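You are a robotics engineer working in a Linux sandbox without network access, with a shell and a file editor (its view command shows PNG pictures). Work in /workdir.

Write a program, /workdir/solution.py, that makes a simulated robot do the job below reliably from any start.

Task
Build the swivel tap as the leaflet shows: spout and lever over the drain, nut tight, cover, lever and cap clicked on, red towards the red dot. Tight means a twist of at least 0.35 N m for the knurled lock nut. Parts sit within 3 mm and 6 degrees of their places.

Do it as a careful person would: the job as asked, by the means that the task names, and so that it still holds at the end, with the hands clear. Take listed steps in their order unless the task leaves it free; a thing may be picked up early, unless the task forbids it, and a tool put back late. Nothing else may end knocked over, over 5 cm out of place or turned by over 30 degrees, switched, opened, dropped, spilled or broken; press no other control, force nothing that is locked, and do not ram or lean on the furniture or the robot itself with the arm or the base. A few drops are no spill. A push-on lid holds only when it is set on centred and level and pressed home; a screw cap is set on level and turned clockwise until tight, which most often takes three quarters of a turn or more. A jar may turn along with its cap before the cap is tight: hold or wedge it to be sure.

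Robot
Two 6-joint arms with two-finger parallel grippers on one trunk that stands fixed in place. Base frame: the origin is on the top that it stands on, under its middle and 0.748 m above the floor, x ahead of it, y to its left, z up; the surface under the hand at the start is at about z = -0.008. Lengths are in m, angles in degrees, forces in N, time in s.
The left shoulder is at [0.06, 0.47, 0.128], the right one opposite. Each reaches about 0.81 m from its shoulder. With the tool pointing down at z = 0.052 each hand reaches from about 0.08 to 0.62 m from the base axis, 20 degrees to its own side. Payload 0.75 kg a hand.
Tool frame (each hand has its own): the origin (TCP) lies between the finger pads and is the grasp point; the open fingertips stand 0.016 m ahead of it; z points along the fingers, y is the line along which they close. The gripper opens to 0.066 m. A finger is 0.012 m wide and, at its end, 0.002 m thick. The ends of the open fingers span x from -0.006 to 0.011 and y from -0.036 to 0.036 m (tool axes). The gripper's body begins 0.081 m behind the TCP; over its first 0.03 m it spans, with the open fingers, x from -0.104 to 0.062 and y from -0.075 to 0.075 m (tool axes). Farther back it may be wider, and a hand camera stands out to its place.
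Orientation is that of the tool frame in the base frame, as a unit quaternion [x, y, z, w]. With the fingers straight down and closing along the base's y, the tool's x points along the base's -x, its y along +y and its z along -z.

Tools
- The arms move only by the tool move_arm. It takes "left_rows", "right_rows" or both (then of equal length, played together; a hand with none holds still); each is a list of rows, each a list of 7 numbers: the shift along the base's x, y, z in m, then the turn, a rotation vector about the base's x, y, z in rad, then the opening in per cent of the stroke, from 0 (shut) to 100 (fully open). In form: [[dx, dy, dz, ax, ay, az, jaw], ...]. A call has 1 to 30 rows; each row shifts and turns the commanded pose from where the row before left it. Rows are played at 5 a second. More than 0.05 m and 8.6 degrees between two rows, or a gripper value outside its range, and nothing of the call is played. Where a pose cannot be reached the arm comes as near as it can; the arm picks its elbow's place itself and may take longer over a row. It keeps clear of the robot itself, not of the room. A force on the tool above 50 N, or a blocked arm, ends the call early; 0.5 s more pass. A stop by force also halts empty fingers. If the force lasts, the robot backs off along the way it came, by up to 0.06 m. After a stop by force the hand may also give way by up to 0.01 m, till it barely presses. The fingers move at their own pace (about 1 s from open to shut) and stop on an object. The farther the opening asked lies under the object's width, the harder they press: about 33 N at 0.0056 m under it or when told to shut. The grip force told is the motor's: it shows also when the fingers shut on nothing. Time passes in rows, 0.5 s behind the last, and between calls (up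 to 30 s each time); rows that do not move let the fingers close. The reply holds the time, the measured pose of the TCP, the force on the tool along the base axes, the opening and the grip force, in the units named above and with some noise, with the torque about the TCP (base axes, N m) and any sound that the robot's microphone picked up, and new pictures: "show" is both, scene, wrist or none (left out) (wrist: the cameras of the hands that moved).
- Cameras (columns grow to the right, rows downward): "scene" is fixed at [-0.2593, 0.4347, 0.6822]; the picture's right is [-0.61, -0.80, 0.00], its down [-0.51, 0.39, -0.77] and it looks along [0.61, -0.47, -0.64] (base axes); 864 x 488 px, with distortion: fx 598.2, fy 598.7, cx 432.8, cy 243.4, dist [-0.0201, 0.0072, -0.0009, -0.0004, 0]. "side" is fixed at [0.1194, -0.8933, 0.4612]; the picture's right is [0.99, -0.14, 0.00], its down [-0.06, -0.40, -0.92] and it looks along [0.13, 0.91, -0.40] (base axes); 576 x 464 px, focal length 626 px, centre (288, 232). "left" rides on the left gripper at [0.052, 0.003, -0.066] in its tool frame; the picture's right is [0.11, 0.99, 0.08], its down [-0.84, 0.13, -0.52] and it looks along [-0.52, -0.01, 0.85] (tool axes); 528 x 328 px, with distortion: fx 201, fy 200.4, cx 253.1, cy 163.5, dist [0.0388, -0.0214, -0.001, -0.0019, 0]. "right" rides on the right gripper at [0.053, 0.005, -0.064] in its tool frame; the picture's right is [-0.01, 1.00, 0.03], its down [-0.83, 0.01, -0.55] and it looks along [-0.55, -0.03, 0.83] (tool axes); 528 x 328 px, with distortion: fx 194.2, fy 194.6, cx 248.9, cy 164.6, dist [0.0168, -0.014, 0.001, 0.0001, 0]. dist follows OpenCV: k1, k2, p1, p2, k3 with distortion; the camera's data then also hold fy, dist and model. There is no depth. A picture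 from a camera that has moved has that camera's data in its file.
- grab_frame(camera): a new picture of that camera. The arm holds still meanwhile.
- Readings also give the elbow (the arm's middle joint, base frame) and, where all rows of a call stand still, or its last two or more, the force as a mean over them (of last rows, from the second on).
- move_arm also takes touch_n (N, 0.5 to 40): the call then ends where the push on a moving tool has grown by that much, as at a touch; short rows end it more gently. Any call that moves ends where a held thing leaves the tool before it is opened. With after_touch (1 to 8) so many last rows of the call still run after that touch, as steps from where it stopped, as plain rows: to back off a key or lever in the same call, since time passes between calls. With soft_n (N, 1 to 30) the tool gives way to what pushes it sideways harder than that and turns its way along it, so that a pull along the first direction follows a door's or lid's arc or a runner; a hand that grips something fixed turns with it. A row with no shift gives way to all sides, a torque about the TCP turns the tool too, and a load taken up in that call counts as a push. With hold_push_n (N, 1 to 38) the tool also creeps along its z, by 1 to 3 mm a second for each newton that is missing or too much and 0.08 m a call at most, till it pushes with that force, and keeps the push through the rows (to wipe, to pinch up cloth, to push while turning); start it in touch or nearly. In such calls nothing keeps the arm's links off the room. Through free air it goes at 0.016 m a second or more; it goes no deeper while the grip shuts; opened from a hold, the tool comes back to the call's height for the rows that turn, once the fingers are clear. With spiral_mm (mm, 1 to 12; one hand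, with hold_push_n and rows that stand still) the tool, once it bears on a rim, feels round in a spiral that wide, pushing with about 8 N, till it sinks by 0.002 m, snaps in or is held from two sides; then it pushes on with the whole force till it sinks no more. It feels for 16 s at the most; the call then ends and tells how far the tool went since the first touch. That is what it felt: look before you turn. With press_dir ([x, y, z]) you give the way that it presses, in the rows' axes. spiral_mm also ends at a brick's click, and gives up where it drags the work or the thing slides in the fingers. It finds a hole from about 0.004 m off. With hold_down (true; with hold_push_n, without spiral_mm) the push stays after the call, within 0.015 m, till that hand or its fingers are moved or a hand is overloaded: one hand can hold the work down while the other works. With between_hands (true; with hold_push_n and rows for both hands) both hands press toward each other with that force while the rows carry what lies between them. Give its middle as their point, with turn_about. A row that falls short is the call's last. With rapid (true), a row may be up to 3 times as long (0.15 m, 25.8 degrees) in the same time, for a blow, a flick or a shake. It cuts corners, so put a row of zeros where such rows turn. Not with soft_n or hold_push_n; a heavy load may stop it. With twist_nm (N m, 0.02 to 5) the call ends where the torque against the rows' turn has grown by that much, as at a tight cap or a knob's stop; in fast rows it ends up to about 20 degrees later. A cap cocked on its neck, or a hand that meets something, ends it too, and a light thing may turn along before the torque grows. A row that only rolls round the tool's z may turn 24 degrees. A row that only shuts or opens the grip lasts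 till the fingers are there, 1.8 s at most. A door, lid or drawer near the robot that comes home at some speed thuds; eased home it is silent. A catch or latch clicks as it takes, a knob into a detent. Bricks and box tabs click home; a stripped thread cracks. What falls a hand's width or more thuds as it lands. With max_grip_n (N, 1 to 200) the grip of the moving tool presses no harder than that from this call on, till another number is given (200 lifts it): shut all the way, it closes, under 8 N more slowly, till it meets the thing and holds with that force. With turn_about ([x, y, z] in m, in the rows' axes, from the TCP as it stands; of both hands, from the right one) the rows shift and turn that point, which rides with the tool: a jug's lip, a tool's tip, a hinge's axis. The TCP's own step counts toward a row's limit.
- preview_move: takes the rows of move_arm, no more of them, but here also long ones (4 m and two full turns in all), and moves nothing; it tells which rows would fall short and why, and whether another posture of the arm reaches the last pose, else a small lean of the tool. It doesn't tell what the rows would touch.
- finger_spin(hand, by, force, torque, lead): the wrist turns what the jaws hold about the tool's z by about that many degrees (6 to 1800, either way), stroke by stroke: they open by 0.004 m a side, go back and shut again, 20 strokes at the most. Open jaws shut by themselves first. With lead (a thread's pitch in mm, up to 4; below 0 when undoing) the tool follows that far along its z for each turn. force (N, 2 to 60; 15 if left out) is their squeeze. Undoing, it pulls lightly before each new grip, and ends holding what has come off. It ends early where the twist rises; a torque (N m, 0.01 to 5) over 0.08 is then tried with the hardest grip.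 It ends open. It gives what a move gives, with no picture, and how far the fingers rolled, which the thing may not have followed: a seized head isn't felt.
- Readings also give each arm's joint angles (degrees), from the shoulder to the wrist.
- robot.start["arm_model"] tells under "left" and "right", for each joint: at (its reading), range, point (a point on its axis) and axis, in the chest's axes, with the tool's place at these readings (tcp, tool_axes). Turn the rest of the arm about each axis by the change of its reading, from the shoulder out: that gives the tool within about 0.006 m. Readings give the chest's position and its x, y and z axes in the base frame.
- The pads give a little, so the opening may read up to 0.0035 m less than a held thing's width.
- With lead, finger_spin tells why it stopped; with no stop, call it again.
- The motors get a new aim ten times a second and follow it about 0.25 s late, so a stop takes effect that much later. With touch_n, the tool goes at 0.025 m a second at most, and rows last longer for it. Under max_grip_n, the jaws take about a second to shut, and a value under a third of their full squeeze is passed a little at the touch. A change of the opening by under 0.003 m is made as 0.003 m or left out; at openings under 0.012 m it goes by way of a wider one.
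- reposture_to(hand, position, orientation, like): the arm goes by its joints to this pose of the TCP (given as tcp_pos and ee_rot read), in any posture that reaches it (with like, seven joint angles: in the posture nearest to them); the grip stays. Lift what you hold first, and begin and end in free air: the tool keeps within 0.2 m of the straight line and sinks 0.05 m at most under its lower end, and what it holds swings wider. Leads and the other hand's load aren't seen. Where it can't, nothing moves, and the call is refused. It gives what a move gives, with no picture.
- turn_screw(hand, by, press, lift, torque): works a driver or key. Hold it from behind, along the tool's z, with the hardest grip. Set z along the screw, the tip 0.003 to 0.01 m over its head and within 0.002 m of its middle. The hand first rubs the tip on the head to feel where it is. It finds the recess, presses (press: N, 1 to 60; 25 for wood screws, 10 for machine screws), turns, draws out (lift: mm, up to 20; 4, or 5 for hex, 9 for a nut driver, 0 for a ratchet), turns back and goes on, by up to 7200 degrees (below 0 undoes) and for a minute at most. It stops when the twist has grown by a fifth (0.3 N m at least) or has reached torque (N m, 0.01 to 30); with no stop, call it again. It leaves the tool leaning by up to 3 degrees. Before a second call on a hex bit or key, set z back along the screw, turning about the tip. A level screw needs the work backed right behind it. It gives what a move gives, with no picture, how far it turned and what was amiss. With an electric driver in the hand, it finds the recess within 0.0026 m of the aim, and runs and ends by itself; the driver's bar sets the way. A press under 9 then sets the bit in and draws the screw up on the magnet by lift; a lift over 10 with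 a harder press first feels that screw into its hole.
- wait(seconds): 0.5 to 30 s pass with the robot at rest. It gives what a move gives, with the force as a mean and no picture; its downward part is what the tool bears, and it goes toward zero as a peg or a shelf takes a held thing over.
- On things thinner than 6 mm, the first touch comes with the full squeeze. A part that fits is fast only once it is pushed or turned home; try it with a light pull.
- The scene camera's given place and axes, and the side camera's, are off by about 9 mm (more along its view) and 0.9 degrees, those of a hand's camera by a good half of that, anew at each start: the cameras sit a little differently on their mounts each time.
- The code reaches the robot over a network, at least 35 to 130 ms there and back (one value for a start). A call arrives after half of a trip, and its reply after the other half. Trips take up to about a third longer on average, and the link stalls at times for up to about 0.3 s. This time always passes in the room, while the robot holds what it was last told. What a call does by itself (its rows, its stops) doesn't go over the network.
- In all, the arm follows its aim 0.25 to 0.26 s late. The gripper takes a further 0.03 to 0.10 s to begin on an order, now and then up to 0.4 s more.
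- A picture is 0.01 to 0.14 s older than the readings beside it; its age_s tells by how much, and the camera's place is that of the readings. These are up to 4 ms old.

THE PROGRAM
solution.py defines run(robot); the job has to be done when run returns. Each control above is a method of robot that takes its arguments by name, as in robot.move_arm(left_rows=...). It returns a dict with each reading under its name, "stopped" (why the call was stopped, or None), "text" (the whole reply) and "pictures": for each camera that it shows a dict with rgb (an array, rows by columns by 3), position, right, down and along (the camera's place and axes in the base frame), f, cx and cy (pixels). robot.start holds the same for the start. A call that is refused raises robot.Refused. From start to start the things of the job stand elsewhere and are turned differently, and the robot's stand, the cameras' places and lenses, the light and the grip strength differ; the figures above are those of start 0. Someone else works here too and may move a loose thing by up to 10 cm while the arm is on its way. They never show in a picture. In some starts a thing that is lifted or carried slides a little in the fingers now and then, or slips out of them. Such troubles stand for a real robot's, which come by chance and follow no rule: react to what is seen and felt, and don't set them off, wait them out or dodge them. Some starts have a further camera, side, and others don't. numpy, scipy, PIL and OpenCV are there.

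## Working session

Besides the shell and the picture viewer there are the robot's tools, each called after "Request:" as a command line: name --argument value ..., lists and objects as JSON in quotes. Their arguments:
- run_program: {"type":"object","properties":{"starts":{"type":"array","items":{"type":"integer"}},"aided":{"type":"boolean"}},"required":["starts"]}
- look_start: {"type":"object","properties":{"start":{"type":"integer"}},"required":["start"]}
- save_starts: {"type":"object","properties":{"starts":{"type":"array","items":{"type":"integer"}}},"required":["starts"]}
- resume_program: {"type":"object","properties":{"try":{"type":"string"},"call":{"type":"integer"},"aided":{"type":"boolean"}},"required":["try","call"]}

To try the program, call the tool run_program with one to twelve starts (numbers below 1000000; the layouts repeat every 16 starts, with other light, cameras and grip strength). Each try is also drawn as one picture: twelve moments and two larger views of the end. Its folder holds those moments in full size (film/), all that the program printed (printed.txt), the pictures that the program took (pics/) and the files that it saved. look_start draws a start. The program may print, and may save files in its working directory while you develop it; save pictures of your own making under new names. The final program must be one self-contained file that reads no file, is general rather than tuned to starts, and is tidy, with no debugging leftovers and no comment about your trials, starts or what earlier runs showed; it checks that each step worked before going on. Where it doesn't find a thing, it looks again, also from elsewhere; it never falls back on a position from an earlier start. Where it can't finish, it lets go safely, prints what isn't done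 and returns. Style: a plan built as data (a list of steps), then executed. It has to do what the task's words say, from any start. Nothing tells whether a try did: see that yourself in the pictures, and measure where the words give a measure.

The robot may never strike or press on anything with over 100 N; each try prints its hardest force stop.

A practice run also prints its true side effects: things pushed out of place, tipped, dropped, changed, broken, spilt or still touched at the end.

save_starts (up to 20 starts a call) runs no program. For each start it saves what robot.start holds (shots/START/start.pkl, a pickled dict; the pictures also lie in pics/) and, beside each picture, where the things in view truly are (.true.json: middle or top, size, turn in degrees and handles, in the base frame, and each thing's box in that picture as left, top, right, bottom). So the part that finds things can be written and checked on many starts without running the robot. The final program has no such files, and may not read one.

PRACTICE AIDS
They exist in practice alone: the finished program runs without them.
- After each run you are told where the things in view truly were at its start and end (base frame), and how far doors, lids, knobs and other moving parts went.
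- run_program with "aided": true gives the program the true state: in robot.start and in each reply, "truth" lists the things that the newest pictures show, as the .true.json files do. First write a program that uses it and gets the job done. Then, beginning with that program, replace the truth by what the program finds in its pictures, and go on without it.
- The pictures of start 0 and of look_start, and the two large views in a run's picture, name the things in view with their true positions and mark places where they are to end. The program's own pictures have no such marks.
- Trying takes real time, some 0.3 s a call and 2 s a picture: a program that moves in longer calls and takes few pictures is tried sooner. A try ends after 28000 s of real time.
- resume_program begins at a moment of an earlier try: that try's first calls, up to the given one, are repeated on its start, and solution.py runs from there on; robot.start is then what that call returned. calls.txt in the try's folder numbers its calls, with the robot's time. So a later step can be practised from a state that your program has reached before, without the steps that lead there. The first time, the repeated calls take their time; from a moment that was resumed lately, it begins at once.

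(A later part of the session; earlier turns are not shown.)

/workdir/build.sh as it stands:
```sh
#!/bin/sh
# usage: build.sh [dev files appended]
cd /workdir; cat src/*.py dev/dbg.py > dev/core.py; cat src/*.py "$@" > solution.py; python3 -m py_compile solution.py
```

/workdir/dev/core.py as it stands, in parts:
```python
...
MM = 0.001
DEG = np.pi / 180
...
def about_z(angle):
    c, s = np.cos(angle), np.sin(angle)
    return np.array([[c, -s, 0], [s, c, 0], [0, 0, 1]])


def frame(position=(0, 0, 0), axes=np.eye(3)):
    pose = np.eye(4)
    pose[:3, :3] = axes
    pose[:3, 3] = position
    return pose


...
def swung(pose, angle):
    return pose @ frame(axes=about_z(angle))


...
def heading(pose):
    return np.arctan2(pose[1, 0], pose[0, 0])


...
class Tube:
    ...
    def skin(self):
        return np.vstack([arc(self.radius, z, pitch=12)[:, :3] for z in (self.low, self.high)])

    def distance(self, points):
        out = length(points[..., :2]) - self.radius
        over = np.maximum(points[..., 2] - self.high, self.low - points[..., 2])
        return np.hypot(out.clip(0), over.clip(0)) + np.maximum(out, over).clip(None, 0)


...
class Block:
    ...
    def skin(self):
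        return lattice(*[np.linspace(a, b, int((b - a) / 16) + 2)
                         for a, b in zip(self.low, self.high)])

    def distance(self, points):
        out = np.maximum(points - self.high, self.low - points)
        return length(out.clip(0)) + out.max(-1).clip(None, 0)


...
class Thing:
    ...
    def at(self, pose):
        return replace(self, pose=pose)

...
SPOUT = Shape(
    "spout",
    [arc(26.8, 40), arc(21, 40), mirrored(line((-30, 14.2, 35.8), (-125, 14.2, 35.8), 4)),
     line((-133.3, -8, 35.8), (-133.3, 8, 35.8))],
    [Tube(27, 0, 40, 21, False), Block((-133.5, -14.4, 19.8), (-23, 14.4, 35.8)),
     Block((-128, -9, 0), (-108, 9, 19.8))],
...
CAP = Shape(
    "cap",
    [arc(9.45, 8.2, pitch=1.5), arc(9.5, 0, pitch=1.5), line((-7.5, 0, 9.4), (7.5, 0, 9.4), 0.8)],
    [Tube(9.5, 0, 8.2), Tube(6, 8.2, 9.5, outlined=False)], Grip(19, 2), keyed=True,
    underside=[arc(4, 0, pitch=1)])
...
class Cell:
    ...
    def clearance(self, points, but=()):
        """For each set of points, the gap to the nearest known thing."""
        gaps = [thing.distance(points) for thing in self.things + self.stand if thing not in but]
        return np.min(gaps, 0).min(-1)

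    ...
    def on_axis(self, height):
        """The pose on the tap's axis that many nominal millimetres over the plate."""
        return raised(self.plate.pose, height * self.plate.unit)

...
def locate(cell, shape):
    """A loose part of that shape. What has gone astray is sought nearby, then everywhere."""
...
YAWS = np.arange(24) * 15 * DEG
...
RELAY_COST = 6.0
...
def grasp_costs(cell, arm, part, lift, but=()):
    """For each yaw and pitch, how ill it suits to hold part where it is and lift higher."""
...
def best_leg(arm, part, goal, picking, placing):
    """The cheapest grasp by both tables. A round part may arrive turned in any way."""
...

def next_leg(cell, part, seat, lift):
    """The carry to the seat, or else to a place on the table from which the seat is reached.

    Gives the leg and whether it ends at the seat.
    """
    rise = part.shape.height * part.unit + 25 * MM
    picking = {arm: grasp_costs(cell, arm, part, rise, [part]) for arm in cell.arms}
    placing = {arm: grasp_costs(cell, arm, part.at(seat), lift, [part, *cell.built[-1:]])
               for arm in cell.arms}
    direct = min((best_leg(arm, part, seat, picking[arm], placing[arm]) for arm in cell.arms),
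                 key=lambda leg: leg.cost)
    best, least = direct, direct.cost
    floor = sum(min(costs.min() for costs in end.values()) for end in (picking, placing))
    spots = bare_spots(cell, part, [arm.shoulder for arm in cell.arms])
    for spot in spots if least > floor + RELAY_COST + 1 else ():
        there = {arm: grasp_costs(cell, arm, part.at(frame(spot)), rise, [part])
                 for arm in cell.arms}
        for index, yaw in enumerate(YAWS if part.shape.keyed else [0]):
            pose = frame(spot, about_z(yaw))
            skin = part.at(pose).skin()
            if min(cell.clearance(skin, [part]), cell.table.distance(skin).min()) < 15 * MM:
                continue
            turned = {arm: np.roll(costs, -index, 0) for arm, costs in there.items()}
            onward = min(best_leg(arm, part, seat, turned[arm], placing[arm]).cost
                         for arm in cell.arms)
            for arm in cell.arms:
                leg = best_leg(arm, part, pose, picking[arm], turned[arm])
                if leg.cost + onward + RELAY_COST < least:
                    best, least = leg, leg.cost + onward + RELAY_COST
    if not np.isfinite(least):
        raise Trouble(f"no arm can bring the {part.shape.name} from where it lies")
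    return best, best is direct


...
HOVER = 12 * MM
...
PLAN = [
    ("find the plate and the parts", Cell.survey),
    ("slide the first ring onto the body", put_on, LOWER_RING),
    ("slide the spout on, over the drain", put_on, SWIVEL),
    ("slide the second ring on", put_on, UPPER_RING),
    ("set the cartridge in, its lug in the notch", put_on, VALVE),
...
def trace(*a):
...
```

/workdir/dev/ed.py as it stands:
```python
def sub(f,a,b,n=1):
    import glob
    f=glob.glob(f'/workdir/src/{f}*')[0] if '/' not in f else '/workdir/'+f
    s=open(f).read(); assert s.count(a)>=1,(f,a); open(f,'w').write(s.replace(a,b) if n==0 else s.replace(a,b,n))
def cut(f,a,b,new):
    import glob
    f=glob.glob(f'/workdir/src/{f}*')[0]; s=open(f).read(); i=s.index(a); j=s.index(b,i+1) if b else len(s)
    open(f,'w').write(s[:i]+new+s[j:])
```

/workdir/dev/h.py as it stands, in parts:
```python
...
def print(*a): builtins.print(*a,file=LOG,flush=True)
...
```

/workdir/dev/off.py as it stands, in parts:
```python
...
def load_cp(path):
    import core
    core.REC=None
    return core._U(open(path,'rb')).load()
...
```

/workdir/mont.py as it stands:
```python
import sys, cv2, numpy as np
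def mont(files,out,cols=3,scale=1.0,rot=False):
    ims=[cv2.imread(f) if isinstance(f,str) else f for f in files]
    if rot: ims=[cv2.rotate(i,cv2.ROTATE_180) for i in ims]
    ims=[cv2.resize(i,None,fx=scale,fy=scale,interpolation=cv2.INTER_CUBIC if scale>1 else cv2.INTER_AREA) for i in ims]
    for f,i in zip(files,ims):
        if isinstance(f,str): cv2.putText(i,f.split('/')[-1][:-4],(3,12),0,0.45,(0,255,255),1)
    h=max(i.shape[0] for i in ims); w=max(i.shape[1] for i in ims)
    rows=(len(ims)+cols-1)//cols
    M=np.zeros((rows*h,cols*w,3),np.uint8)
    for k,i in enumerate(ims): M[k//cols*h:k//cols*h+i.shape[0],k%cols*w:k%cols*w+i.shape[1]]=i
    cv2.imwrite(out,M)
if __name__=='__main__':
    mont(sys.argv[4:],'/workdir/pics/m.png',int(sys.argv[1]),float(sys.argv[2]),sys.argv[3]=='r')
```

```bash
cd /workdir && cat src/80_handling.py
```

```text
# ---------------------------------------------------------------- fitting parts to the tap

HOVER = 12 * MM
PUSH_LIMIT = 37.0
# how much of the tilt is used, and how far outward and sideways of the axis the part is aimed
APPROACHES = [(1, 0, 0), (0, 0, 0), (1, 0, 1), (1, 0, -1), (0, 1, 0), (0, -1, 0)]


@dataclass
class Fitting:
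    """Where a part goes, in nominal millimetres over the plate.

    Its mouth, that far over its underside, has to pass a rim of that radius, which is negative
    where the part goes inside it. With push newtons on it, it is home, unless it has to snap
    over the last millimetres. It may be tilted and twisted that far to get it on.
    """
    shape: Shape
    seat: float
    rim: float
    radius: float
    mouth: float = 0.0
    push: float = 5.0
    snap: float = 0.0
    tilt: float = 8 * DEG
    twist: float = 13 * DEG

    @property
    def travel(self):
        """The way from the rim down to the seat."""
        return self.rim - self.mouth - self.seat


def watch_from_aside(cell, arm, target):
    """Brings the idle hand's camera to where it sees the work of arm from the side."""
    watcher, busy, posts = cell.other(arm), to_world(arm.tool, arm.skin()), []
    for swing, outward, distance in itertools.product(
            range(-40, 41, 20), (48, 38, 28), (0.18, 0.21, 0.25, 0.30)):
        facing = watcher.bearing(target) @ about_z(swing * DEG)
        axes = facing @ about_y(-outward * DEG) @ DOWN
        eye = target - facing @ about_y(25 * DEG)[:, 0] * distance
        goal = frame(eye - axes @ watcher.mount[:3, 3], axes)
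        points = to_world(goal, watcher.skin())
        if (watcher.room(goal) > 0 and cell.clearance(points) > 30 * MM
                and cell.table.distance(points).min() > 0
                and length(points[:, None] - busy).min() > 45 * MM):
            behind_finger = (facing[:, 0] @ arm.tool[:3, 1]) ** 4
            cost = distance + 0.05 * behind_finger + abs(swing) * 3e-4 - outward * 1e-4
            posts.append((cost, goal))
    trace("posts", len(posts), min([p[0] for p in posts], default=0))
    if posts:
        cell.travel(watcher, min(posts, key=lambda post: post[0])[1])


def inspect(cell, arm):
    check_load(cell, arm, [sight_tap(cell, each.look()) for each in cell.arms])


def thread_on(arm, fitting, seat, approach):
    """Puts the held part over its rim: low edge first, drawn against the wall, then levelled.

    Tells whether it has begun to go on.
    """
    unit, radius = arm.load.unit, abs(fitting.radius) * arm.load.unit
    mouth = arm.load.pose @ frame(UP * fitting.mouth * unit)
    outward, sideways, _ = arm.bearing(seat[:3, 3]).T
    rim = (seat[:3, 3] + UP * (fitting.rim - fitting.seat) * unit
           + (approach[1] * outward + approach[2] * sideways) * MM)
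    tilt = fitting.tilt * approach[0]
    dip = radius * tilt
    toward_wall = outward * np.sign(fitting.radius * tilt)
    drawing = toward_wall * (3.5 if fitting.radius > 0 else 1.5)

    def pose(tilted, away, height):
        place = rim - away * toward_wall * min(2.5 * MM, 0.25 * radius) + UP * height
        return frame(place, turn(-sideways * tilt * tilted) @ seat[:3, :3])

    start, shares = pose(1, 1, dip + 2.5 * MM), np.linspace(0, 1, 8)[1:]
    arm.move(start @ inverse(mouth), 5 * MM)
    arm.settle(start, spread((*[0.4 + 35 * radius] * 2, 1.5), 1), mouth)
    trace("over", gap(frame(rim, seat[:3, :3]), arm.tool @ mouth), arm)
    arm.guide([between(start, pose(1, 1, -1 * MM), share) for share in shares], mouth, -0.5 * UP)
    trace("touch", gap(frame(rim, seat[:3, :3]), arm.tool @ mouth), arm)
    arm.guide([pose(1, 1 - 1.5 * share, -1.5 * MM) for share in shares], mouth,
              np.outer(shares, drawing) - UP)
    trace("slid", gap(frame(rim, seat[:3, :3]), arm.tool @ mouth), arm)
    arm.guide([pose(1 - share, -0.5, -1.5 * MM - dip * share) for share in shares], mouth,
              drawing - 2 * UP)
    trace("level", gap(frame(rim, seat[:3, :3]), arm.tool @ mouth), arm)
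    arm.guide([pose(0, 0, -1.5 * MM - dip - 2 * MM * share) for share in shares[::2]], mouth,
              -2 * UP)
    trace("in", gap(frame(rim, seat[:3, :3]), arm.tool @ mouth), arm)
    miss = (arm.tool @ mouth)[:3, 3] - rim
    return miss[2] < (-0.5 if length(miss[:2]) < 1.3 * MM else -2.2) * MM


def work_down(arm, fitting, seat):
    """Leads the held part down its guide, wiggling and pushing harder where it catches."""
    def height():
        return gap(seat, arm.held.pose)[2] - fitting.snap * MM

    push, stalls, trim = 1.5, 0, np.zeros(3)
    for _ in range(45):
        before, axis = height(), frame(trim) @ seat
        near = before < 2 * MM
        aim = max(before - 5 * MM, min(before, 0) - 1 * MM)
        if stalls and not near or stalls == 1 and fitting.shape is not RING:
            swings = np.sin(np.arange(1, 17) * np.pi / 4)[:, None] * min(1 + 0.3 * push, 4)
            ways = [about_z(stalls + row // 8 * np.pi / 2)[0] for row in range(16)]
            widest = 0 if near and fitting.snap else min(3 * DEG * stalls, fitting.twist)
            twists = widest * np.sin(np.arange(1, 17) * np.pi / 8)
            poses = [swung(raised(axis, before - (1 + row / 8) * MM), twist)
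                     for row, twist in enumerate(twists)]
            arm.guide(poses, arm.load.pose, swings * ways - push * UP)
        else:
            arm.guide([raised(axis, level) for level in np.linspace(before, aim, 4)[1:]],
                      arm.load.pose, -push * UP)
        trace("down", float(push), stalls, gap(seat, arm.held.pose), arm, trim.round(4))
        stray = gap(seat, arm.held.pose)[:3] * [1, 1, 0]
        trim = (0.9 * trim - 0.7 * (stray - stray.clip(-MM, MM))).clip(-6 * MM, 6 * MM)
        stalls = stalls + 1 if before - height() < 1.2 * MM else 0
        limit = max(fitting.push, 12) if height() > 3 * MM else (
            PUSH_LIMIT if fitting.snap else fitting.push)
        on_rim = gap(seat, arm.held.pose)[2] > (fitting.travel - 2) * arm.load.unit
        if (arm.snapped or height() < -4 * MM or on_rim and stalls > 3
                or push >= limit and stalls > (0 if near else 7)):
            break
        push = np.clip(push + (3 if stalls else 0.5 * (height() - aim) / MM), 1, limit)
    arm.guide([arm.held.pose] * 4, arm.load.pose, np.outer(np.linspace(push, 2, 5)[1:], -UP))


def draw_off(arm, seat, height):
    """Pulls the held part back up its guide to that height over the seat."""
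    for pull in range(0, 29, 4):
        now = gap(seat, arm.held.pose)[2]
        if now > height - 2 * MM:
            arm.lead = arm.lead.clip(-FRICTION, FRICTION)
            return
        levels = np.linspace(now, height, int((height - now) / (4 * MM)) + 4)[1:]
        arm.guide([raised(seat, level) for level in levels], arm.load.pose, pull * UP)
    raise Trouble(f"the {arm.load.shape.name} is stuck short of its seat")


def fetch(cell, shape, seat):
    """Picks the part up in a hold that suits its seat, setting it down on the way if need be."""
    for _ in range(6):
        part = locate(cell, shape)
        if not part.upright:
            stand_up(cell, part)
            continue
        leg, direct = next_leg(cell, part, seat, cell.top + HOVER - seat[2, 3])
        trace("==", part, leg.arm.name, leg.cost, direct, float(np.arcsin(leg.hold[2, 0]) / DEG))
        pick(cell, part, leg)
        check_load(cell, leg.arm, [leg.arm.look()])
        if direct:
            return leg.arm, leg.goal
        put_down(cell, leg.arm, leg.goal)
    raise Trouble(f"the {shape.name} does not come to lie well for the tap")


def sight_seat(cell, arm, part):
    """The fit of a part on the tap to what both hands' cameras see."""
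    views = [sight_tap(cell, each.look()) for each in cell.arms]
    sight_spout(cell, views)
    others = [arm.fingers, *(thing for thing in cell.things if thing is not part)]
    fit = fit_edges(views, part, spread((1, 1, 3), (0, 0, 5 * part.shape.keyed)), WIDE, others)
    trace("SEAT", part, fit)
    return fit


def lead_home(cell, arm, fitting, seat):
    """Brings the held part from over the tap down to its seat, in as many ways as it takes."""
    for approach in APPROACHES:
        inspect(cell, arm)
        entered = thread_on(arm, fitting, seat, approach)
        for _ in range(2 if entered else 0):
            with suppress(Blocked):
                work_down(arm, fitting, seat)
            if arm.snapped:
                return
            inspect(cell, arm)
            rest = gap(seat, arm.held.pose)[2] / arm.load.unit
            trace("home?", gap(seat, arm.held.pose), arm.snapped)
            if rest < 2.2 + fitting.snap:
                return
            if rest > fitting.travel - 2:
                break
        draw_off(arm, seat, (fitting.travel + 8) * cell.plate.unit)
    raise Trouble(f"the {fitting.shape.name} does not go onto its seat")


def put_on(cell, fitting):
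    """Fetches a part, brings it to its seat, lets go and looks whether it has stayed there."""
    seat = cell.on_axis(fitting.seat)
    if fitting.shape is CAP and cell.red_side < 0:
        seat = swung(seat, np.pi)
    if abs(cell.swing) > 12 * DEG:
        swing_spout(cell)
    arm, seat = fetch(cell, fitting.shape, seat)
    hover = raised(seat, cell.top + HOVER - seat[2, 3])
    cell.travel(arm, arm.within_reach(hover @ inverse(arm.load.pose)))
    watch_from_aside(cell, arm, cell.on_axis(fitting.rim)[:3, 3])
    arm.snapped = cell.other(arm).snapped = False
    lead_home(cell, arm, fitting, seat)
    part = arm.held.at(seat)
    cell.built.append(part)
    let_go(arm, cell.top + HOVER - to_world(arm.tool, PAD)[2])
    if sight_seat(cell, arm, part).share < 0.3 and not arm.snapped:
        cell.built.remove(part)
        cell.lost_at = part.position
        raise Trouble(f"the {part.shape.name} has not stayed on its seat")
```

```bash
cd /workdir && cat dev/L.py; cat dev/off.py; ls runs/053_start317 | head -30; cd dev; python3 L.py 053_start317 115 165 | cut -c1-220 | head -60
```

```text
import re,sys
s,a,b=sys.argv[1:]
for l in open(f'/workdir/runs/{s}/log.txt'):
    m=re.match(r'\s*\[(\d+)\]',l)
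    if m and int(a)<=int(m.group(1))<=int(b): print(l.rstrip()[:190])
import sys,pickle,glob,json,numpy as np,cv2
sys.path.insert(0,'/workdir'); sys.path.insert(0,'/workdir/dev')
from mont import mont
from scipy.spatial.transform import Rotation as Rot
np.set_printoptions(precision=4,suppress=True,linewidth=200)
def pics(run):
    f=glob.glob(f'/workdir/runs/{run}*/log.pkl')[0]
    return [e[1] for e in pickle.load(open(f,'rb')) if e[0]=='pic']
def bgr(p): return np.ascontiguousarray(p['rgb'][:,:,::-1])
def KD(p): return np.array([[p['f'],0,p['cx']],[0,p.get('fy',p['f']),p['cy']],[0,0,1]]),np.array(p.get('dist',np.zeros(5)),float)
def pose(p): return np.array([p['right'],p['down'],p['along']]).T,np.array(p['position'])
class End(Exception): pass
class Replay:
    class Refused(Exception): pass
    def __init__(s,run): s.log=pickle.load(open(glob.glob(f'/workdir/runs/{run}/rec.pkl')[0],'rb')); s.start=s.log[0][2]; s.i=0
    def __getattr__(s,n):
        def f(**k):
            s.i+=1
            if s.i>=len(s.log) or s.log[s.i][0]!=n: raise End(f'diverged at {s.i}')
            return s.log[s.i][2]
        return f
def closeups(run):
    from core import View
    pp,unit,o=pickle.load(open(f'/workdir/runs/{run}/close.pkl','rb')); out=[]
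    for n,P,d in o:
        v=View.__new__(View); vars(v).update(d); out.append((n,P,v))
    return pp,unit,out
def crop(v,p,rad,things=(),size=300,others=(),gam=0.8):
    c=v.project(np.array(p)); r=rad*v.focal[0]/((np.array(p)-v.eye)@v.pose[:3,2]); k=size/(2*r)
    M=np.array([[k,0,size/2-k*c[0]],[0,k,size/2-k*c[1]]])
    if v.arm is not None: M=np.array([[-k,0,size/2+k*c[0]],[0,-k,size/2+k*c[1]]])
    im=cv2.warpAffine((255*(v.rgb[:,:,::-1]/255)**gam).astype(np.uint8),M,(size,size),flags=cv2.INTER_CUBIC)
    for t,col in zip(things,[(0,255,0),(0,255,255),(255,0,255),(255,255,0)]*5):
        for u in v.outline(t,[o for o in others if o is not t])[1]@M[:,:2].T+M[:,2]: cv2.circle(im,tuple(int(x) for x in u*16),12,col,-1,cv2.LINE_AA,4)
    return im
def load_cp(path):
    import core
    core.REC=None
    return core._U(open(path,'rb')).load()
def rec(run): return pickle.load(open(f'/workdir/runs/{run}/rec.pkl','rb'))
def view_at(cell,log,i):
    n,k,r=log[i]; name=k.get('camera') or list(r['pictures'])[0]
    import core
    if name in('scene','side'): return core.View(r['pictures'][name])
    a=cell.arms[name=='right']; j=i
    while f'{name}_width' not in log[j][2]: j-=1
    a.take_in(log[j][2]); return a.view_of(r['pictures'][name])
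calls.txt
cp_1010.pkl
cp_1040.pkl
cp_1059.pkl
cp_1070.pkl
cp_118.pkl
cp_68.pkl
cp_689.pkl
cp_727.pkl
cp_769.pkl
cp_809.pkl
cp_877.pkl
cp_881.pkl
cp_917.pkl
cp_939.pkl
cp_991.pkl
film
film.png
log.txt
pics
printed.txt
rec.pkl
solution.py
[116] tap left plate [-0.7 -0.3 -1.1 | -0.0 -0.0 0.0] 0.89/144 lean 0.0
[117] tap right plate [-0.1 0.1 -0.0 | -0.0 -0.0 0.0] 0.97/293 lean 0.0
[117] SEAT slide ring [-0.1 -0.1 0.0 | -0.0 0.0 0.0] 0.80/204 lean 0.0 true-est [-3. -1.  0.] yaw 0 tilt 0
[118] == spout left 1.67 False 0
[122] measure spout [2.4 -2.1 0.6 | 0.0 0.0 0.3] 0.88/152 lean 0.0 true-est [-4.  0. -0.] yaw -0 tilt 0
[124] measure spout [-0.2 0.8 1.1 | 0.0 0.0 -0.0] 0.91/147 lean 0.0 true-est [-3. -0. -1.] yaw -0 tilt 0
[130] closed [-0.4 -0.4 -0.0 | 0.1 0.0 0.0] l w31.0 g32 F[ 0.  0. -0.]
[132]   own spout [0.8 1.4 1.8 | -0.1 -0.0 0.1] 0.89/91 lean 0.8 true-est [-4. -1. -1.] yaw -0 tilt 1
[132] load spout [0.9 1.3 1.8 | -0.1 -0.0 0.2] 0.90/91 lean 0.8 true-est [-4. -1. -0.] yaw -0 tilt 1 l w31.0 g32 F[-0.  2. -3.]
[134]   own spout [0.6 0.2 0.4 | 0.0 -0.1 0.1] 0.84/90 lean 0.4 true-est [-3. -0. -2.] yaw -0 tilt 1
[134] load spout [0.5 0.1 0.3 | 0.0 -0.1 0.4] 0.91/90 lean 0.4 true-est [-3. -0. -2.] yaw -0 tilt 1 l w31.0 g32 F[-3.  4. -3.]
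[139] == spout left 1.71 False 0
[141] measure spout [-0.5 -0.4 0.3 | 0.0 -0.0 -0.2] 0.85/151 lean 0.0 true-est [-3. -1.  0.] yaw -0 tilt 0
[143] measure spout [0.9 0.2 0.6 | 0.0 0.0 0.2] 0.87/149 lean 0.0 true-est [-3. -1. -0.] yaw -0 tilt 0
[149] closed [0.0 0.2 0.5 | -0.0 0.1 -0.0] l w31.0 g32 F[0. 0. 0.]
[151]   own spout [0.8 -0.4 1.0 | 0.0 -0.0 0.1] 0.90/96 lean 0.9 true-est [-3. -1. -1.] yaw -0 tilt 1
[151] load spout [0.8 -0.5 1.0 | 0.0 -0.1 0.2] 0.90/96 lean 0.9 true-est [-3. -1. -1.] yaw -0 tilt 1 l w31.0 g32 F[ 4. -5. -3.]
[153]   own spout [0.0 -0.0 0.0 | -0.0 -0.1 -0.0] 0.89/96 lean 0.1 true-est [-3.  1. -0.] yaw -1 tilt 0
[153] load spout [0.0 -0.0 0.0 | -0.0 -0.1 -0.0] 0.89/96 lean 0.1 true-est [-3.  1. -0.] yaw -1 tilt 0 l w31.0 g31 F[-2.  2. -2.]
[158] == spout left 1.71 False 0
[160] measure spout [-0.2 -0.6 0.2 | 0.0 -0.0 -0.2] 0.85/150 lean 0.0 true-est [-3.  0.  0.] yaw -1 tilt 0
[162] measure spout [0.3 -0.1 0.9 | -0.0 0.0 -0.0] 0.89/149 lean 0.0 true-est [-3.  1. -0.] yaw -1 tilt 0
```

```bash
cd /workdir && cat src/75_picking.py src/90_plan.py
```

```text
# ---------------------------------------------------------------- picking and placing

WIDE = (8, 6, 4, 2.5, 1.5)
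STANDING = spread((3, 3, 1), (0.05, 0.05, 4))  # the freedom of a fit to an upright part
HELD = spread((2, 0.5, 1.5), 0.1)  # the freedom of a part that sits firm between the fingers
SLIPPED = spread((4, 0.5, 4), (0.2, 8, 0.2))


def measure(cell, view, part):
    """Refines where a resting part is. Upright, its height is known better than it is seen."""
    others = [thing for thing in cell.things if thing is not part]
    freedom = STANDING if part.upright else spread((3, 3, 1), (0.5, 0.5, 3))
    fit = fit_edges([view], part, freedom, WIDE, others, frame(part.position))
    if part.shape is CAP and part.upright:
        fit = fit_edges([view], turned_to_red(view, fit.thing), freedom, WIDE[2:], others)
    trace("measure", part, fit)
    if fit.share < (0.37 if part.upright else 0.3):
        cell.loose.remove(part)
        cell.lost_at = part.position
        raise Trouble(f"the {part.shape.name} is not where it was seen")
    sight = fit.thing.world(UP * 0.8 * part.shape.height) - view.eye
    rise = (part.middle - fit.thing.middle)[2]
    part.pose = frame(sight * rise / sight[2]) @ fit.thing.pose


def check_load(cell, arm, views):
    """Refines how the held part sits, allowing for a slip where the pictures call for one."""
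    if arm.width < 0.6 * arm.load.shape.grip.width * arm.load.unit:
        raise Trouble(f"the {arm.load.shape.name} is not between the fingers")
    held, others = arm.held, [*cell.things, arm.fingers]
    pivot = arm.tool @ frame(PAD * [1, 1, 0.8])
    own_view = next(view for view in views if view.arm is arm)

    def fitted(pose, freedom):
        thing = fit_edges(views, held.at(pose), freedom, WIDE, others, pivot).thing
        twist = 5 * held.shape.keyed
        if held.shape is CAP:
            thing, twist = turned_to_red(own_view, thing), 0
        return fit_edges(views, thing, spread(0.3, (0, 0, twist)), WIDE[2:], others)

    fit = fitted(held.pose, HELD)
    own = fit_edges([own_view], held, HELD, WIDE, others, pivot)
    trace("  own", held, own)
    if own.share < 0.6 or fit.share < 0.45:
        slips = [pivot @ frame((0, 0, slide), about_y(swing * DEG)) @ inverse(pivot) @ held.pose
                 for slide in (0, 5 * MM) for swing in (0, -10, 10, -22, 22)]
        slipped = max((fitted(pose, SLIPPED) for pose in slips), key=lambda fit: fit.share)
        trace("  firm", held, fit)
        fit = slipped if slipped.share > fit.share + 0.12 else fit
    trace("load", held, fit, arm)
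    if fit.share < 0.35:
        raise Trouble(f"the {arm.load.shape.name} does not sit well between the fingers")
    arm.load.pose = inverse(arm.tool) @ fit.thing.pose


def pick(cell, part, leg):
    arm = leg.arm
    top = part.skin()[:, 2].max()
    above = top - to_world(part.pose @ leg.hold, PAD)[2] + 6 * MM
    cell.park(cell.other(arm))
    cell.travel(arm, raised(part.pose @ leg.hold, above + 24 * MM))
    measure(cell, arm.look(), part)
    arm.jaw = 100 * opening_for(leg.width) / STROKE
    arm.move(raised(part.pose @ leg.hold, above))
    measure(cell, arm.look(), part)
    goal = part.pose @ leg.hold
    arm.settle(raised(goal, above), spread((1.5, 1.5, 3), 1.5))
    arm.move(raised(goal, 1 * MM), 6 * MM)
    arm.settle(goal, spread((1, 1, 0.7), 1))
    if gap(goal, arm.tool)[2] > 4.5 * MM:
        raise Trouble(f"the fingers do not get down beside the {part.shape.name}")
    arm.set_jaw(0)
    trace("closed", gap(goal, arm.tool), arm)
    arm.load = part.at(inverse(arm.tool) @ part.pose)
    arm.load.pose[1, 3] += to_local(leg.hold, [0, 0, 0])[1] - arm.load.position[1]
    cell.loose.remove(part)
    arm.rise(25 * MM)
    if arm.width < 0.6 * leg.width:
        raise Trouble(f"the fingers have missed the {part.shape.name}")


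def let_go(arm, rise):
    """Opens the fingers and draws them up. Gives the part as it was left."""
    part, arm.load = arm.held, None
    arm.set_jaw(opening_for(arm.width))
    arm.rise(rise)
    arm.jaw = 100.0
    return part


def lower(cell, arm, goal):
    """Carries the held part to that pose on the table, give or take a turn about its axis."""
    cell.travel(arm, raised(goal, 25 * MM) @ inverse(arm.load.pose))
    before = arm.load.pose
    with suppress(Trouble):
        check_load(cell, arm, [arm.look()])
    goal = swung(goal, heading(inverse(before) @ arm.load.pose))
    arm.move(raised(goal, 5 * MM) @ inverse(arm.load.pose), 6 * MM)
    if arm.force[2] < 10:
        arm.guide([raised(goal, height * MM) for height in (3, 1, 0, -1)], arm.load.pose, -UP)
    arm.ease()
    return goal


def put_down(cell, arm, goal):
    goal = lower(cell, arm, goal)
    cell.loose.insert(0, let_go(arm, 50 * MM).at(goal))


# ---------------------------------------------------------------- the plan

LOWER_RING = Fitting(RING, seat=36, rim=102.5, radius=20)
SWIVEL = Fitting(SPOUT, seat=44, rim=102.5, radius=20)
UPPER_RING = Fitting(RING, seat=84, rim=102.5, radius=20)
VALVE = Fitting(CARTRIDGE, seat=74, rim=102.5, radius=-15, push=17)
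LOCK = Fitting(NUT, seat=100.5, rim=119.6, radius=10.7, mouth=12.2, push=3)
DOME = Fitting(COVER, seat=92, rim=111.3, radius=23, snap=1.5)
HANDLE = Fitting(LEVER, seat=119.8, rim=134, radius=4.5, snap=1.2, tilt=0)
INDEX = Fitting(CAP, seat=143.2, rim=151, radius=4, snap=2.2, tilt=0, twist=0)

PLAN = [
    ("find the plate and the parts", Cell.survey),
    ("slide the first ring onto the body", put_on, LOWER_RING),
    ("slide the spout on, over the drain", put_on, SWIVEL),
    ("slide the second ring on", put_on, UPPER_RING),
    ("set the cartridge in, its lug in the notch", put_on, VALVE),
    ("set the lock nut on its thread", put_on, LOCK),
    ("tighten the lock nut", tighten, LOCK),
    ("swing the spout over the drain", swing_spout),
    ("set the cover on", put_on, DOME),
    ("click the cover home", click_home, DOME),
    ("set the lever on, over the drain", put_on, HANDLE),
    ("click the lever home", click_home, HANDLE),
    ("set the cap on, red towards the red dot", put_on, INDEX),
    ("click the cap home", click_home, INDEX),
    ("see that the spout is still over the drain", swing_spout),
    ("take the hands clear", Cell.clear),
]
ATTEMPTS = 6


def set_aside(cell, arm):
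    """Stands the held part on a bare place of the table, where it is to be looked at afresh."""
    part, choices = arm.held, []
    stance = least_tilt(part, PINCHES[part.shape][0], inverse(arm.load.pose))
    for spot, yaw in itertools.product(cell.table.spots[::7], YAWS[::2]):
        goal = frame(spot, about_z(yaw)) @ stance
        tool = goal @ inverse(arm.load.pose)
        if min(arm.room(tool), arm.room(raised(tool, 50 * MM))) > 8 * DEG:
            points = to_world(tool, arm.skin())
            room = min(cell.clearance(points), cell.table.distance(points).min() + 30 * MM, 50 * MM)
            away = length(gap(arm.tool, tool) * [1, 1, 0, 0, 0, 0.02])
            choices.append((8 * room - away, goal))
    if not choices:
        raise Trouble(f"there is no place to set the {part.shape.name} down")
    lower(cell, arm, max(choices, key=lambda choice: choice[0])[1])
    cell.lost_at = let_go(arm, 50 * MM).middle


def recover(cell):
    """Empties the hands and lifts them clear."""
    for arm in cell.arms:
        arm.mishaps.append(arm.tool)
        with suppress(Trouble):
            arm.ease()
            cell.back_away(arm)
            if arm.load and arm.width > 5 * MM:
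                cell.park(cell.other(arm))
                set_aside(cell, arm)
        if arm.load:
            cell.lost_at, arm.load = arm.held.position, None
        with suppress(Trouble):
            arm.set_jaw(STROKE)
            arm.rise(max(0.19 - arm.tool[2, 3], 0))


def carry_out(cell, name, step, *arguments):
    """Tries one step of the plan until it has worked. Tells whether it has."""
    for _ in range(ATTEMPTS):
        try:
            step(cell, *arguments)
            print(f"Done: {name}.")
            return True
        except Trouble as trouble:
            print(f"Trouble with the step '{name}': {trouble}.")
            recover(cell)
    return False


def run(robot):
    cell = Cell(robot)
    for index, step in enumerate(PLAN):
        if not carry_out(cell, *step):
            with suppress(Trouble):
                cell.clear()
            print("Not done:", "; ".join(name for name, *_ in PLAN[index:-1]))
            return
```

```bash
cd /workdir/dev && cat > t60.py <<'E'
from off import *
import core
from core import *
cell=load_cp('/workdir/runs/053_start317/cp_118.pkl')
if isinstance(cell,tuple): print([type(c) for c in cell]); cell=[c for c in cell if isinstance(c,Cell)][0]
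part=[p for p in cell.loose if p.shape is SPOUT or p.shape.name=='spout'][0]
seat=cell.on_axis(44); lift=cell.top+HOVER-seat[2,3]
print('seat',seat[:3,3],heading(seat)/DEG,'part',part.position,heading(part.pose)/DEG)
rise = part.shape.height * part.unit + 25 * MM
picking = {arm: grasp_costs(cell, arm, part, rise, [part]) for arm in cell.arms}
placing = {arm: grasp_costs(cell, arm, part.at(seat), lift, [part, *cell.built[-1:]]) for arm in cell.arms}
for arm in cell.arms:
    print(arm.name,'pick');print(picking[arm][np.isfinite(picking[arm]).any(1)].round(1), np.flatnonzero(np.isfinite(picking[arm]).any(1)))
    print(arm.name,'place');print(placing[arm][np.isfinite(placing[arm]).any(1)].round(1), np.flatnonzero(np.isfinite(placing[arm]).any(1)))
for i in range(3):
    leg,direct=next_leg(cell,part,seat,lift)
    print(leg.arm.name,leg.cost,direct,leg.goal[:3,3],heading(leg.goal)/DEG)
    if direct: break
    part.pose=leg.goal
    picking = {arm: grasp_costs(cell, arm, part, rise, [part]) for arm in cell.arms}
    for arm in cell.arms:
        print(' ',arm.name,'direct',best_leg(arm, part, seat, picking[arm], placing[arm]).cost)
E
python3 t60.py 2>&1 | tail -70; grep -n "true\|spout" /workdir/runs/053_start317/log.txt | sed -n 1,3p | cut -c1-200
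```

```text
[<class 'core.Cell'>, <class 'tuple'>, <class 'int'>, <class 'list'>]
seat [ 0.3267 -0.0909  0.0447] -1.7653343434809563 part [ 0.3364  0.1797 -0.0084] -93.01808512048642
left pick
[[ 5.3  3.2  1.7  0.8  1.   3.3 20.4  inf  inf]
 [ inf 59.8  6.7  1.9  0.7  1.1  2.9  5.8  9.9]] [ 0 12]
left place
[[ 5.9  inf  inf  inf  inf  inf  inf  inf  inf]
 [ inf  inf  inf  inf  inf  inf  inf  inf 10.4]] [ 0 12]
right pick
[] []
right place
[[ 5.3  3.1  1.6  0.8  1.   3.4 20.5  inf  inf]
 [ inf 59.9  6.8  1.9  0.7  1.   2.8  5.7  9.9]] [ 0 12]
left 1.6733822149208333 False [ 0.29    0.07   -0.0084] 180.0
  left direct 13.81856206434913
  right direct 120.03186747199877
left 1.7069258525863047 False [ 0.29    0.07   -0.0084] 180.0
  left direct 13.81856206434913
  right direct 120.03186747199877
left 1.7069258525863047 False [ 0.29    0.07   -0.0084] 180.0
  left direct 13.81856206434913
  right direct 120.03186747199877
1:[67] stock slide ring 0.745 true-est [-0. -1.  0.] yaw 0 tilt 0
2:[67] stock slide ring 0.696 true-est [-1. -1.  0.] yaw 0 tilt 0
3:[67] stock lock nut 0.699 true-est [-3. -2.  0.] yaw 0 tilt 0
```

```bash
cd /workdir && grep -n "Grip(" src/*.py | cut -c1-170; grep -n "def room" -A22 src/40_arm.py; cd dev; cat > t61.py <<'E'
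from off import *
import core,time
from core import *
cell=load_cp('/workdir/runs/053_start317/cp_118.pkl')[0]
for part in cell.loose:
    t=time.time(); c=grasp_costs(cell,cell.arms[0],part,0.05,[part]); print(part.shape.name,time.time()-t,np.isfinite(c).sum())
E
python3 t61.py
```

```text
src/20_shapes.py:219:    Grip(54, 1.5))
src/20_shapes.py:226:    Grip(28.8, 17, out=46), keyed=True,
src/20_shapes.py:239:    Grip(21, 35.5), keyed=True)
src/20_shapes.py:242:    [Tube(22.6, 0, 15, 18), Tube(20, 12.2, 15, 10.75, False)], Grip(46, 2), underside=[arc(18, 0)])
src/20_shapes.py:245:    [Tube(26.5, 0, 18.2, 24), Dome(26.5, 18.2, 24.4, 11)], Grip(54, 4), underside=[arc(24, 0)])
src/20_shapes.py:253:    Grip(50, 4), keyed=True,
src/20_shapes.py:258:    [Tube(9.5, 0, 8.2), Tube(6, 8.2, 9.5, outlined=False)], Grip(19, 2), keyed=True,
68:    def room(self, tool):
69-        """How far the joints stay from their limits at that pose; below zero it is out of reach."""
70-        joints = self.joints_for(tool)
71-        return min((joints - JOINT_LOW).min(), (JOINT_HIGH - joints).min())
72-
73-    def bearing(self, place):
74-        """Level axes whose x points from the shoulder toward place."""
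75-        return about_z(np.arctan2(place[1] - self.shoulder[1], place[0] - self.shoulder[0]))
76-
77-    def within_reach(self, tool):
78-        """That pose, with the fingers leaning outward as far as it takes to reach it."""
79-        lean_out = turn(-DEG * self.bearing(tool[:3, 3])[:, 1])
80-        for _ in range(25):
81-            if self.joints_for(tool)[2] < JOINT_LOW[2]:
82-                tool = frame(tool[:3, 3], lean_out @ tool[:3, :3])
83-        return tool
84-
85-    @property
86-    def tool(self):
87-        return self.tool_at(self.joints)
88-
89-    @property
90-    def held(self):
slide ring 0.26287412643432617 153
lock nut 0.05124378204345703 18
cover 0.018910646438598633 0
spout 0.03905344009399414 15
cartridge 0.01904463768005371 0
cap 0.01928234100341797 0
lever 0.019240617752075195 0
```

```bash
cd /workdir/dev && cp core.py core_old.py && cat > e1.py <<'E'
from ed import *
sub('70','''def next_leg(cell, part, seat, lift):
    """The carry to the seat, or else to a place on the table from which the seat is reached.

    Gives the leg and whether it ends at the seat.
    """''','''def next_leg(cell, part, seat, lift, toll):
    """The carry to the seat, or else to a place on the table from which the seat is reached.

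    Setting the part down on the way costs that toll. Gives the leg and whether it ends at the seat.
    """''')
cut('70','''    for spot in spots if least''','''    if not np.isfinite(least)''','''    for spot, yaw in itertools.product(spots, YAWS[::2] if part.shape.keyed else [0]):
        moved = part.at(frame(spot, about_z(yaw)))
        room = min(cell.clearance(moved.skin(), [part]), cell.table.distance(moved.skin()).min())
        if room < 15 * MM or least < floor + toll + 1:
            continue
        there = {arm: grasp_costs(cell, arm, moved, rise, [part]) for arm in cell.arms}
        onward = min(best_leg(arm, part, seat, there[arm], placing[arm]).cost for arm in cell.arms)
        for arm in cell.arms:
            leg = best_leg(arm, part, moved.pose, picking[arm], there[arm])
            if leg.cost + onward + toll < least:
                best, least = leg, leg.cost + onward + toll
''')
sub('80','''    for _ in range(6):
        part = locate(cell, shape)''','''    for toll in RELAY_COST * np.arange(1, 7):
        part = locate(cell, shape)''')
sub('80','cell.top + HOVER - seat[2, 3])\n        trace("=="','cell.top + HOVER - seat[2, 3], toll)\n        trace("=="')
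E
cat ed.py; PYTHONPATH=. python3 e1.py; cd ..; tail -32 src/70_grasps.py; grep -n "next_leg" src/*.py dev/h.py dev/dbg.py; ./build.sh dev/dbg.py dev/h.py
```

```text
def sub(f,a,b,n=1):
    import glob
    f=glob.glob(f'/workdir/src/{f}*')[0] if '/' not in f else '/workdir/'+f
    s=open(f).read(); assert s.count(a)>=1,(f,a); open(f,'w').write(s.replace(a,b) if n==0 else s.replace(a,b,n))
def cut(f,a,b,new):
    import glob
    f=glob.glob(f'/workdir/src/{f}*')[0]; s=open(f).read(); i=s.index(a); j=s.index(b,i+1) if b else len(s)
    open(f,'w').write(s[:i]+new+s[j:])


def next_leg(cell, part, seat, lift, toll):
    """The carry to the seat, or else to a place on the table from which the seat is reached.

    Setting the part down on the way costs that toll. Gives the leg and whether it ends at the seat.
    """
    rise = part.shape.height * part.unit + 25 * MM
    picking = {arm: grasp_costs(cell, arm, part, rise, [part]) for arm in cell.arms}
    placing = {arm: grasp_costs(cell, arm, part.at(seat), lift, [part, *cell.built[-1:]])
               for arm in cell.arms}
    direct = min((best_leg(arm, part, seat, picking[arm], placing[arm]) for arm in cell.arms),
                 key=lambda leg: leg.cost)
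    best, least = direct, direct.cost
    floor = sum(min(costs.min() for costs in end.values()) for end in (picking, placing))
    spots = bare_spots(cell, part, [arm.shoulder for arm in cell.arms])
    for spot, yaw in itertools.product(spots, YAWS[::2] if part.shape.keyed else [0]):
        moved = part.at(frame(spot, about_z(yaw)))
        room = min(cell.clearance(moved.skin(), [part]), cell.table.distance(moved.skin()).min())
        if room < 15 * MM or least < floor + toll + 1:
            continue
        there = {arm: grasp_costs(cell, arm, moved, rise, [part]) for arm in cell.arms}
        onward = min(best_leg(arm, part, seat, there[arm], placing[arm]).cost for arm in cell.arms)
        for arm in cell.arms:
            leg = best_leg(arm, part, moved.pose, picking[arm], there[arm])
            if leg.cost + onward + toll < least:
                best, least = leg, leg.cost + onward + toll
    if not np.isfinite(least):
        raise Trouble(f"no arm can bring the {part.shape.name} from where it lies")
    return best, best is direct


src/70_grasps.py:77:def next_leg(cell, part, seat, lift, toll):
src/80_handling.py:150:        leg, direct = next_leg(cell, part, seat, cell.top + HOVER - seat[2, 3], toll)
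```

```bash
cd /workdir/dev && cat h.py | head -60; nproc; ls -d ../runs/04[5-9]_* ../runs/05* | tr '\n' ' '
```

```text
import traceback, builtins
LOG=open('log.txt','w')
def print(*a): builtins.print(*a,file=LOG,flush=True)
def say(*a): print(*a); builtins.print(*a)
Arm.gentle=False
def dump(cell,name,*more):
    _P(open(name,'wb')).dump((cell,more,REC.count(),list(REC.start['pictures'])))
_trace=trace
def trace(*a):
    if a[0]=='dump': dump(a[1],f'drop_{REC.count()}.pkl',*a[2:],None)
    else: _trace(*a)
def truly(c,out=print):
    REC.grab_frame(camera='scene'); u=c.plate.unit; o=[]
    for t in REC.truth:
        if t['name'] in SHAPES:
            P=true_pose(t,u); l=c.plate.local(P[:3,3])
            if length(l[:2])<30: o.append((l[2],f"{t['name'].split()[-1]} z{l[2]:.1f}"+(f" a{wrap(heading(P)-heading(c.plate.pose))/DEG:.0f}" if SHAPES[t['name']].keyed else '')+(f" t{t['tilt']}" if t['tilt'] else '')))
    out('   TRUE',', '.join(s for _,s in sorted(o)))
def run(robot):
    r=Rec(robot); t0=time.time(); c=None
    try:
        if STATE: c,(i0,)=restore(); i0=FIRST or i0
        else: c=Cell(r); i0=0
        for i,(name,do,*f) in list(enumerate(PLAN))[i0:LAST]:
            if i: checkpoint(c,i)
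            for k in range(ATTEMPTS):
                try: do(c,*f); print('DONE',name,r.count(),round(time.time()-t0)); truly(c); break
                except Trouble as e: say('TROUBLE',r.count(),str(e)[:70]); recover(c)
            else: say('GAVE UP',name); c.clear(); break
            if not i: print('plate',c.plate.position,c.plate.unit,c.red_side,len(c.loose))
    except Exception: say(traceback.format_exc()[-500:])
    finally: r.save()
    say('calls',r.count(),'t',round(time.time()-t0))
    if c and c.plate: truly(c,say)
LAST=99; FIRST=0
2
../runs/045_start1 ../runs/045_start12 ../runs/045_start13 ../runs/045_start14 ../runs/046_start112 ../runs/046_start114 ../runs/046_start201 ../runs/046_start203 ../runs/046_start205 ../runs/046_start207 ../runs/047_start114 ../runs/048_start304 ../runs/048_start305 ../runs/048_start307 ../runs/048_start308 ../runs/048_start309 ../runs/048_start310 ../runs/048_start311 ../runs/048_start312 ../runs/049_start308 ../runs/050_start308 ../runs/051_start309 ../runs/052_start304 ../runs/053_start313 ../runs/053_start314 ../runs/053_start315 ../runs/053_start316 ../runs/053_start317 ../runs/053_start318 ../runs/053_start319 ../runs/053_start322 
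```

```bash
cd /workdir/dev && cat > t62.py <<'E'
from off import *
import core,time,os,sys
from core import *
for run in sorted(glob.glob('/workdir/runs/%s_*'%sys.argv[1])):
    out=[]
    for f in sorted(glob.glob(run+'/cp_*.pkl'),key=lambda f:int(f.split('_')[-1][:-4])):
        try: cell,(i,),*_=load_cp(f)
        except Exception as e: print('bad',f,e); continue
        if PLAN[i][1] is not put_on: continue
        fitting=PLAN[i][2]
        parts=[p for p in cell.loose if p.shape is fitting.shape]
        if not parts: continue
        part=parts[0]; seat=cell.on_axis(fitting.seat)
        if fitting.shape is CAP and cell.red_side<0: seat=swung(seat,np.pi)
        lift=cell.top+HOVER-seat[2,3]; s=[]; t=time.time()
        for toll in RELAY_COST*np.arange(1,7):
            try: leg,direct=next_leg(cell,part,seat,lift,toll)
            except Trouble: s.append('NONE'); break
            s.append(f'{leg.arm.name[0]}{leg.cost:.1f}')
            if direct: break
            part.pose=leg.goal
        out.append(f"{part.shape.name.split()[-1][:4]} {'>'.join(s)}"+(f' ({time.time()-t:.0f}s)' if time.time()-t>3 else ''))
    print(run[-3:],' | '.join(out),flush=True)
E
(timeout 550 python3 t62.py 048 > /tmp/a.txt 2>&1 &) ; timeout 550 python3 t62.py 053; sleep 5; cat /tmp/a.txt; for r in ../runs/053_*; do echo $r $(grep "==" $r/log.txt | awk '{printf "%s:%s%s ", substr($(NF-4),1,4), substr($(NF-3),1,1), $(NF-2)}' | cut -c1-170); done
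```

```text
313 ring l2.0 | spou l1.6 | ring l0.9 | cart r4.4 | nut r3.6 | cove l2.7 | leve l4.9 | cap r3.5
314 ring l1.4 | spou l1.5 | ring l0.7 | cart r3.1 | nut r2.0 | cove r2.2 | leve r5.4 | cap r2.3
315 ring l4.4 | spou l1.4 | ring l0.9 | cart l1.6 | nut r6.7 | cove l2.0 | leve r0.6>l0.9 | cap l3.3
316 ring l2.1 | spou r2.0 | ring l1.5 | cart r2.0 | nut r1.1 | cove r2.6 | leve l1.9 | cap r7.7
317 ring l4.4 | spou l1.6>r1.4 | ring r0.8 | cart r3.2 | nut r3.8 | cove r1.8 | leve r0.7 | cap r0.8
318 ring r2.8 | spou l3.8 | cart r1.7 | nut r0.9 | cove r2.0 | leve r1.3 | cap r0.7
319 ring l2.9 | spou r2.8 | ring l0.8 | cart r4.2 | nut r3.4 | cove r4.4 | leve l0.9 | cap r3.4
322 ring l2.3 | spou l1.7 | ring l1.6 | cart r2.2 | nut r1.2 | cove r1.7 | leve r1.2 | cap r4.1
304 ring l3.7 | spou l6.2 | ring l0.9 | cart l1.7 | nut r6.5 | cove r7.9 | leve r7.1 | cap r6.3
305 ring l2.7 | spou r1.4>l1.3 (3s) | ring l0.9 | cart l1.6 | nut r6.6 | cove r8.2 | leve l0.7 | cap l0.7
307 ring l4.3 | spou l1.4 | ring l11.9 | cart r6.9 | nut r1.0 | cove r2.4 | leve r1.5 | cap r3.9
308 ring l1.7 | spou l1.7 | ring l1.1 | cart l5.3 | nut r3.8 | cove l3.9 | leve l1.5 | cap l1.7
309 ring l1.6 | spou l1.7 | ring l0.9 | cart r3.5 | nut r2.6 | cove r2.9 | leve r3.5
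310 ring l2.3 | spou l4.4 | cart l2.4 | nut r0.6>l1.0 | cove r0.5>l1.8 | leve l0.7 | cap l0.7
311 ring l2.4 | spou l1.5 | ring l2.5 | cart r2.6 | nut r2.2 | cove r2.7 | leve r2.8 | cap r2.2
312 ring l2.8 | spou l1.4 | ring l1.0 | cart r2.3 | nut r1.9 | cove r7.2 | leve r1.7 | cap r3.5
../runs/053_start313 ring:l1.99 spou:l1.6 ring:l0.877 cart:r4.35 nut:r3.59 cove:l2.7 leve:l4.86 cap:r3.49
../runs/053_start314 ring:l1.4 spou:l1.55 ring:l0.721 cart:r3.13 nut:r2.03 cove:r2.23 leve:r5.44 cap:r2.34
../runs/053_start315 ring:l4.41 spou:l1.44 ring:l0.85 cart:l1.62 nut:r6.65 cove:l1.96 leve:r0.497 leve:l0.791 leve:l0.871 cap:l3.27
../runs/053_start316 ring:l2.11 spou:r2 ring:l1.47 cart:r2.04 nut:r1.14 cove:r2.6 leve:l1.91 cap:r7.71
../runs/053_start317 ring:l4.39 spou:l1.67 spou:l1.71 spou:l1.71 spou:l1.71 spou:l1.71 spou:l1.71 spou:l1.71 spou:l1.71 spou:l1.71 spou:l1.71 spou:l1.71 spou:l1.71 spou:l5.35 spou:l5.35 spou:
../runs/053_start318 ring:r2.84 ring:l3.02 spou:l3.82 spou:l4 ring:r0.958 cart:r1.69 nut:r0.935 cove:r2 leve:r1.31 cap:r0.656
../runs/053_start319 ring:l2.89 spou:r2.79 ring:l0.803 cart:r4.24 nut:r3.38 nut:r3.47 nut:r3.4 cove:r4.4 leve:l0.878 cap:r3.4
../runs/053_start322 ring:l2.31 spou:l1.73 ring:l1.63 cart:r2.24 nut:r1.15 cove:r1.69 leve:r1.18 cap:r4.06
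```

```bash
cd /workdir && cat release.py && python3 release.py && wc solution.py && python3 -c "import solution" && (python3 -m pyflakes solution.py 2>&1 | head); grep -n "trace\|truth\|open(\|pickle" solution.py | head
```

```text
"""src/*.py without trace calls -> solution.py"""
import ast,glob,py_compile
s=''.join(open(f).read().rstrip('\n')+'\n\n\n' for f in sorted(glob.glob('/workdir/src/*.py'))).rstrip('\n')+'\n'
drop=set()
for n in ast.walk(ast.parse(s)):
    if isinstance(n,ast.Expr) and isinstance(n.value,ast.Call) and getattr(n.value.func,'id','')=='trace': drop|=set(range(n.lineno,n.end_lineno+1))
s=''.join(l for i,l in enumerate(s.splitlines(True),1) if i not in drop)
assert 'trace' not in s and 'truth' not in s
open('/workdir/solution.py','w').write(s); py_compile.compile('/workdir/solution.py',doraise=True)
for i,l in enumerate(s.split('\n'),1):
    if len(l)>100: print('long',i,l.strip()[:50])
print(s.count('\n'),'lines')
2384 lines
  2384  13285 106669 solution.py
python3.13: No module named pyflakes
```

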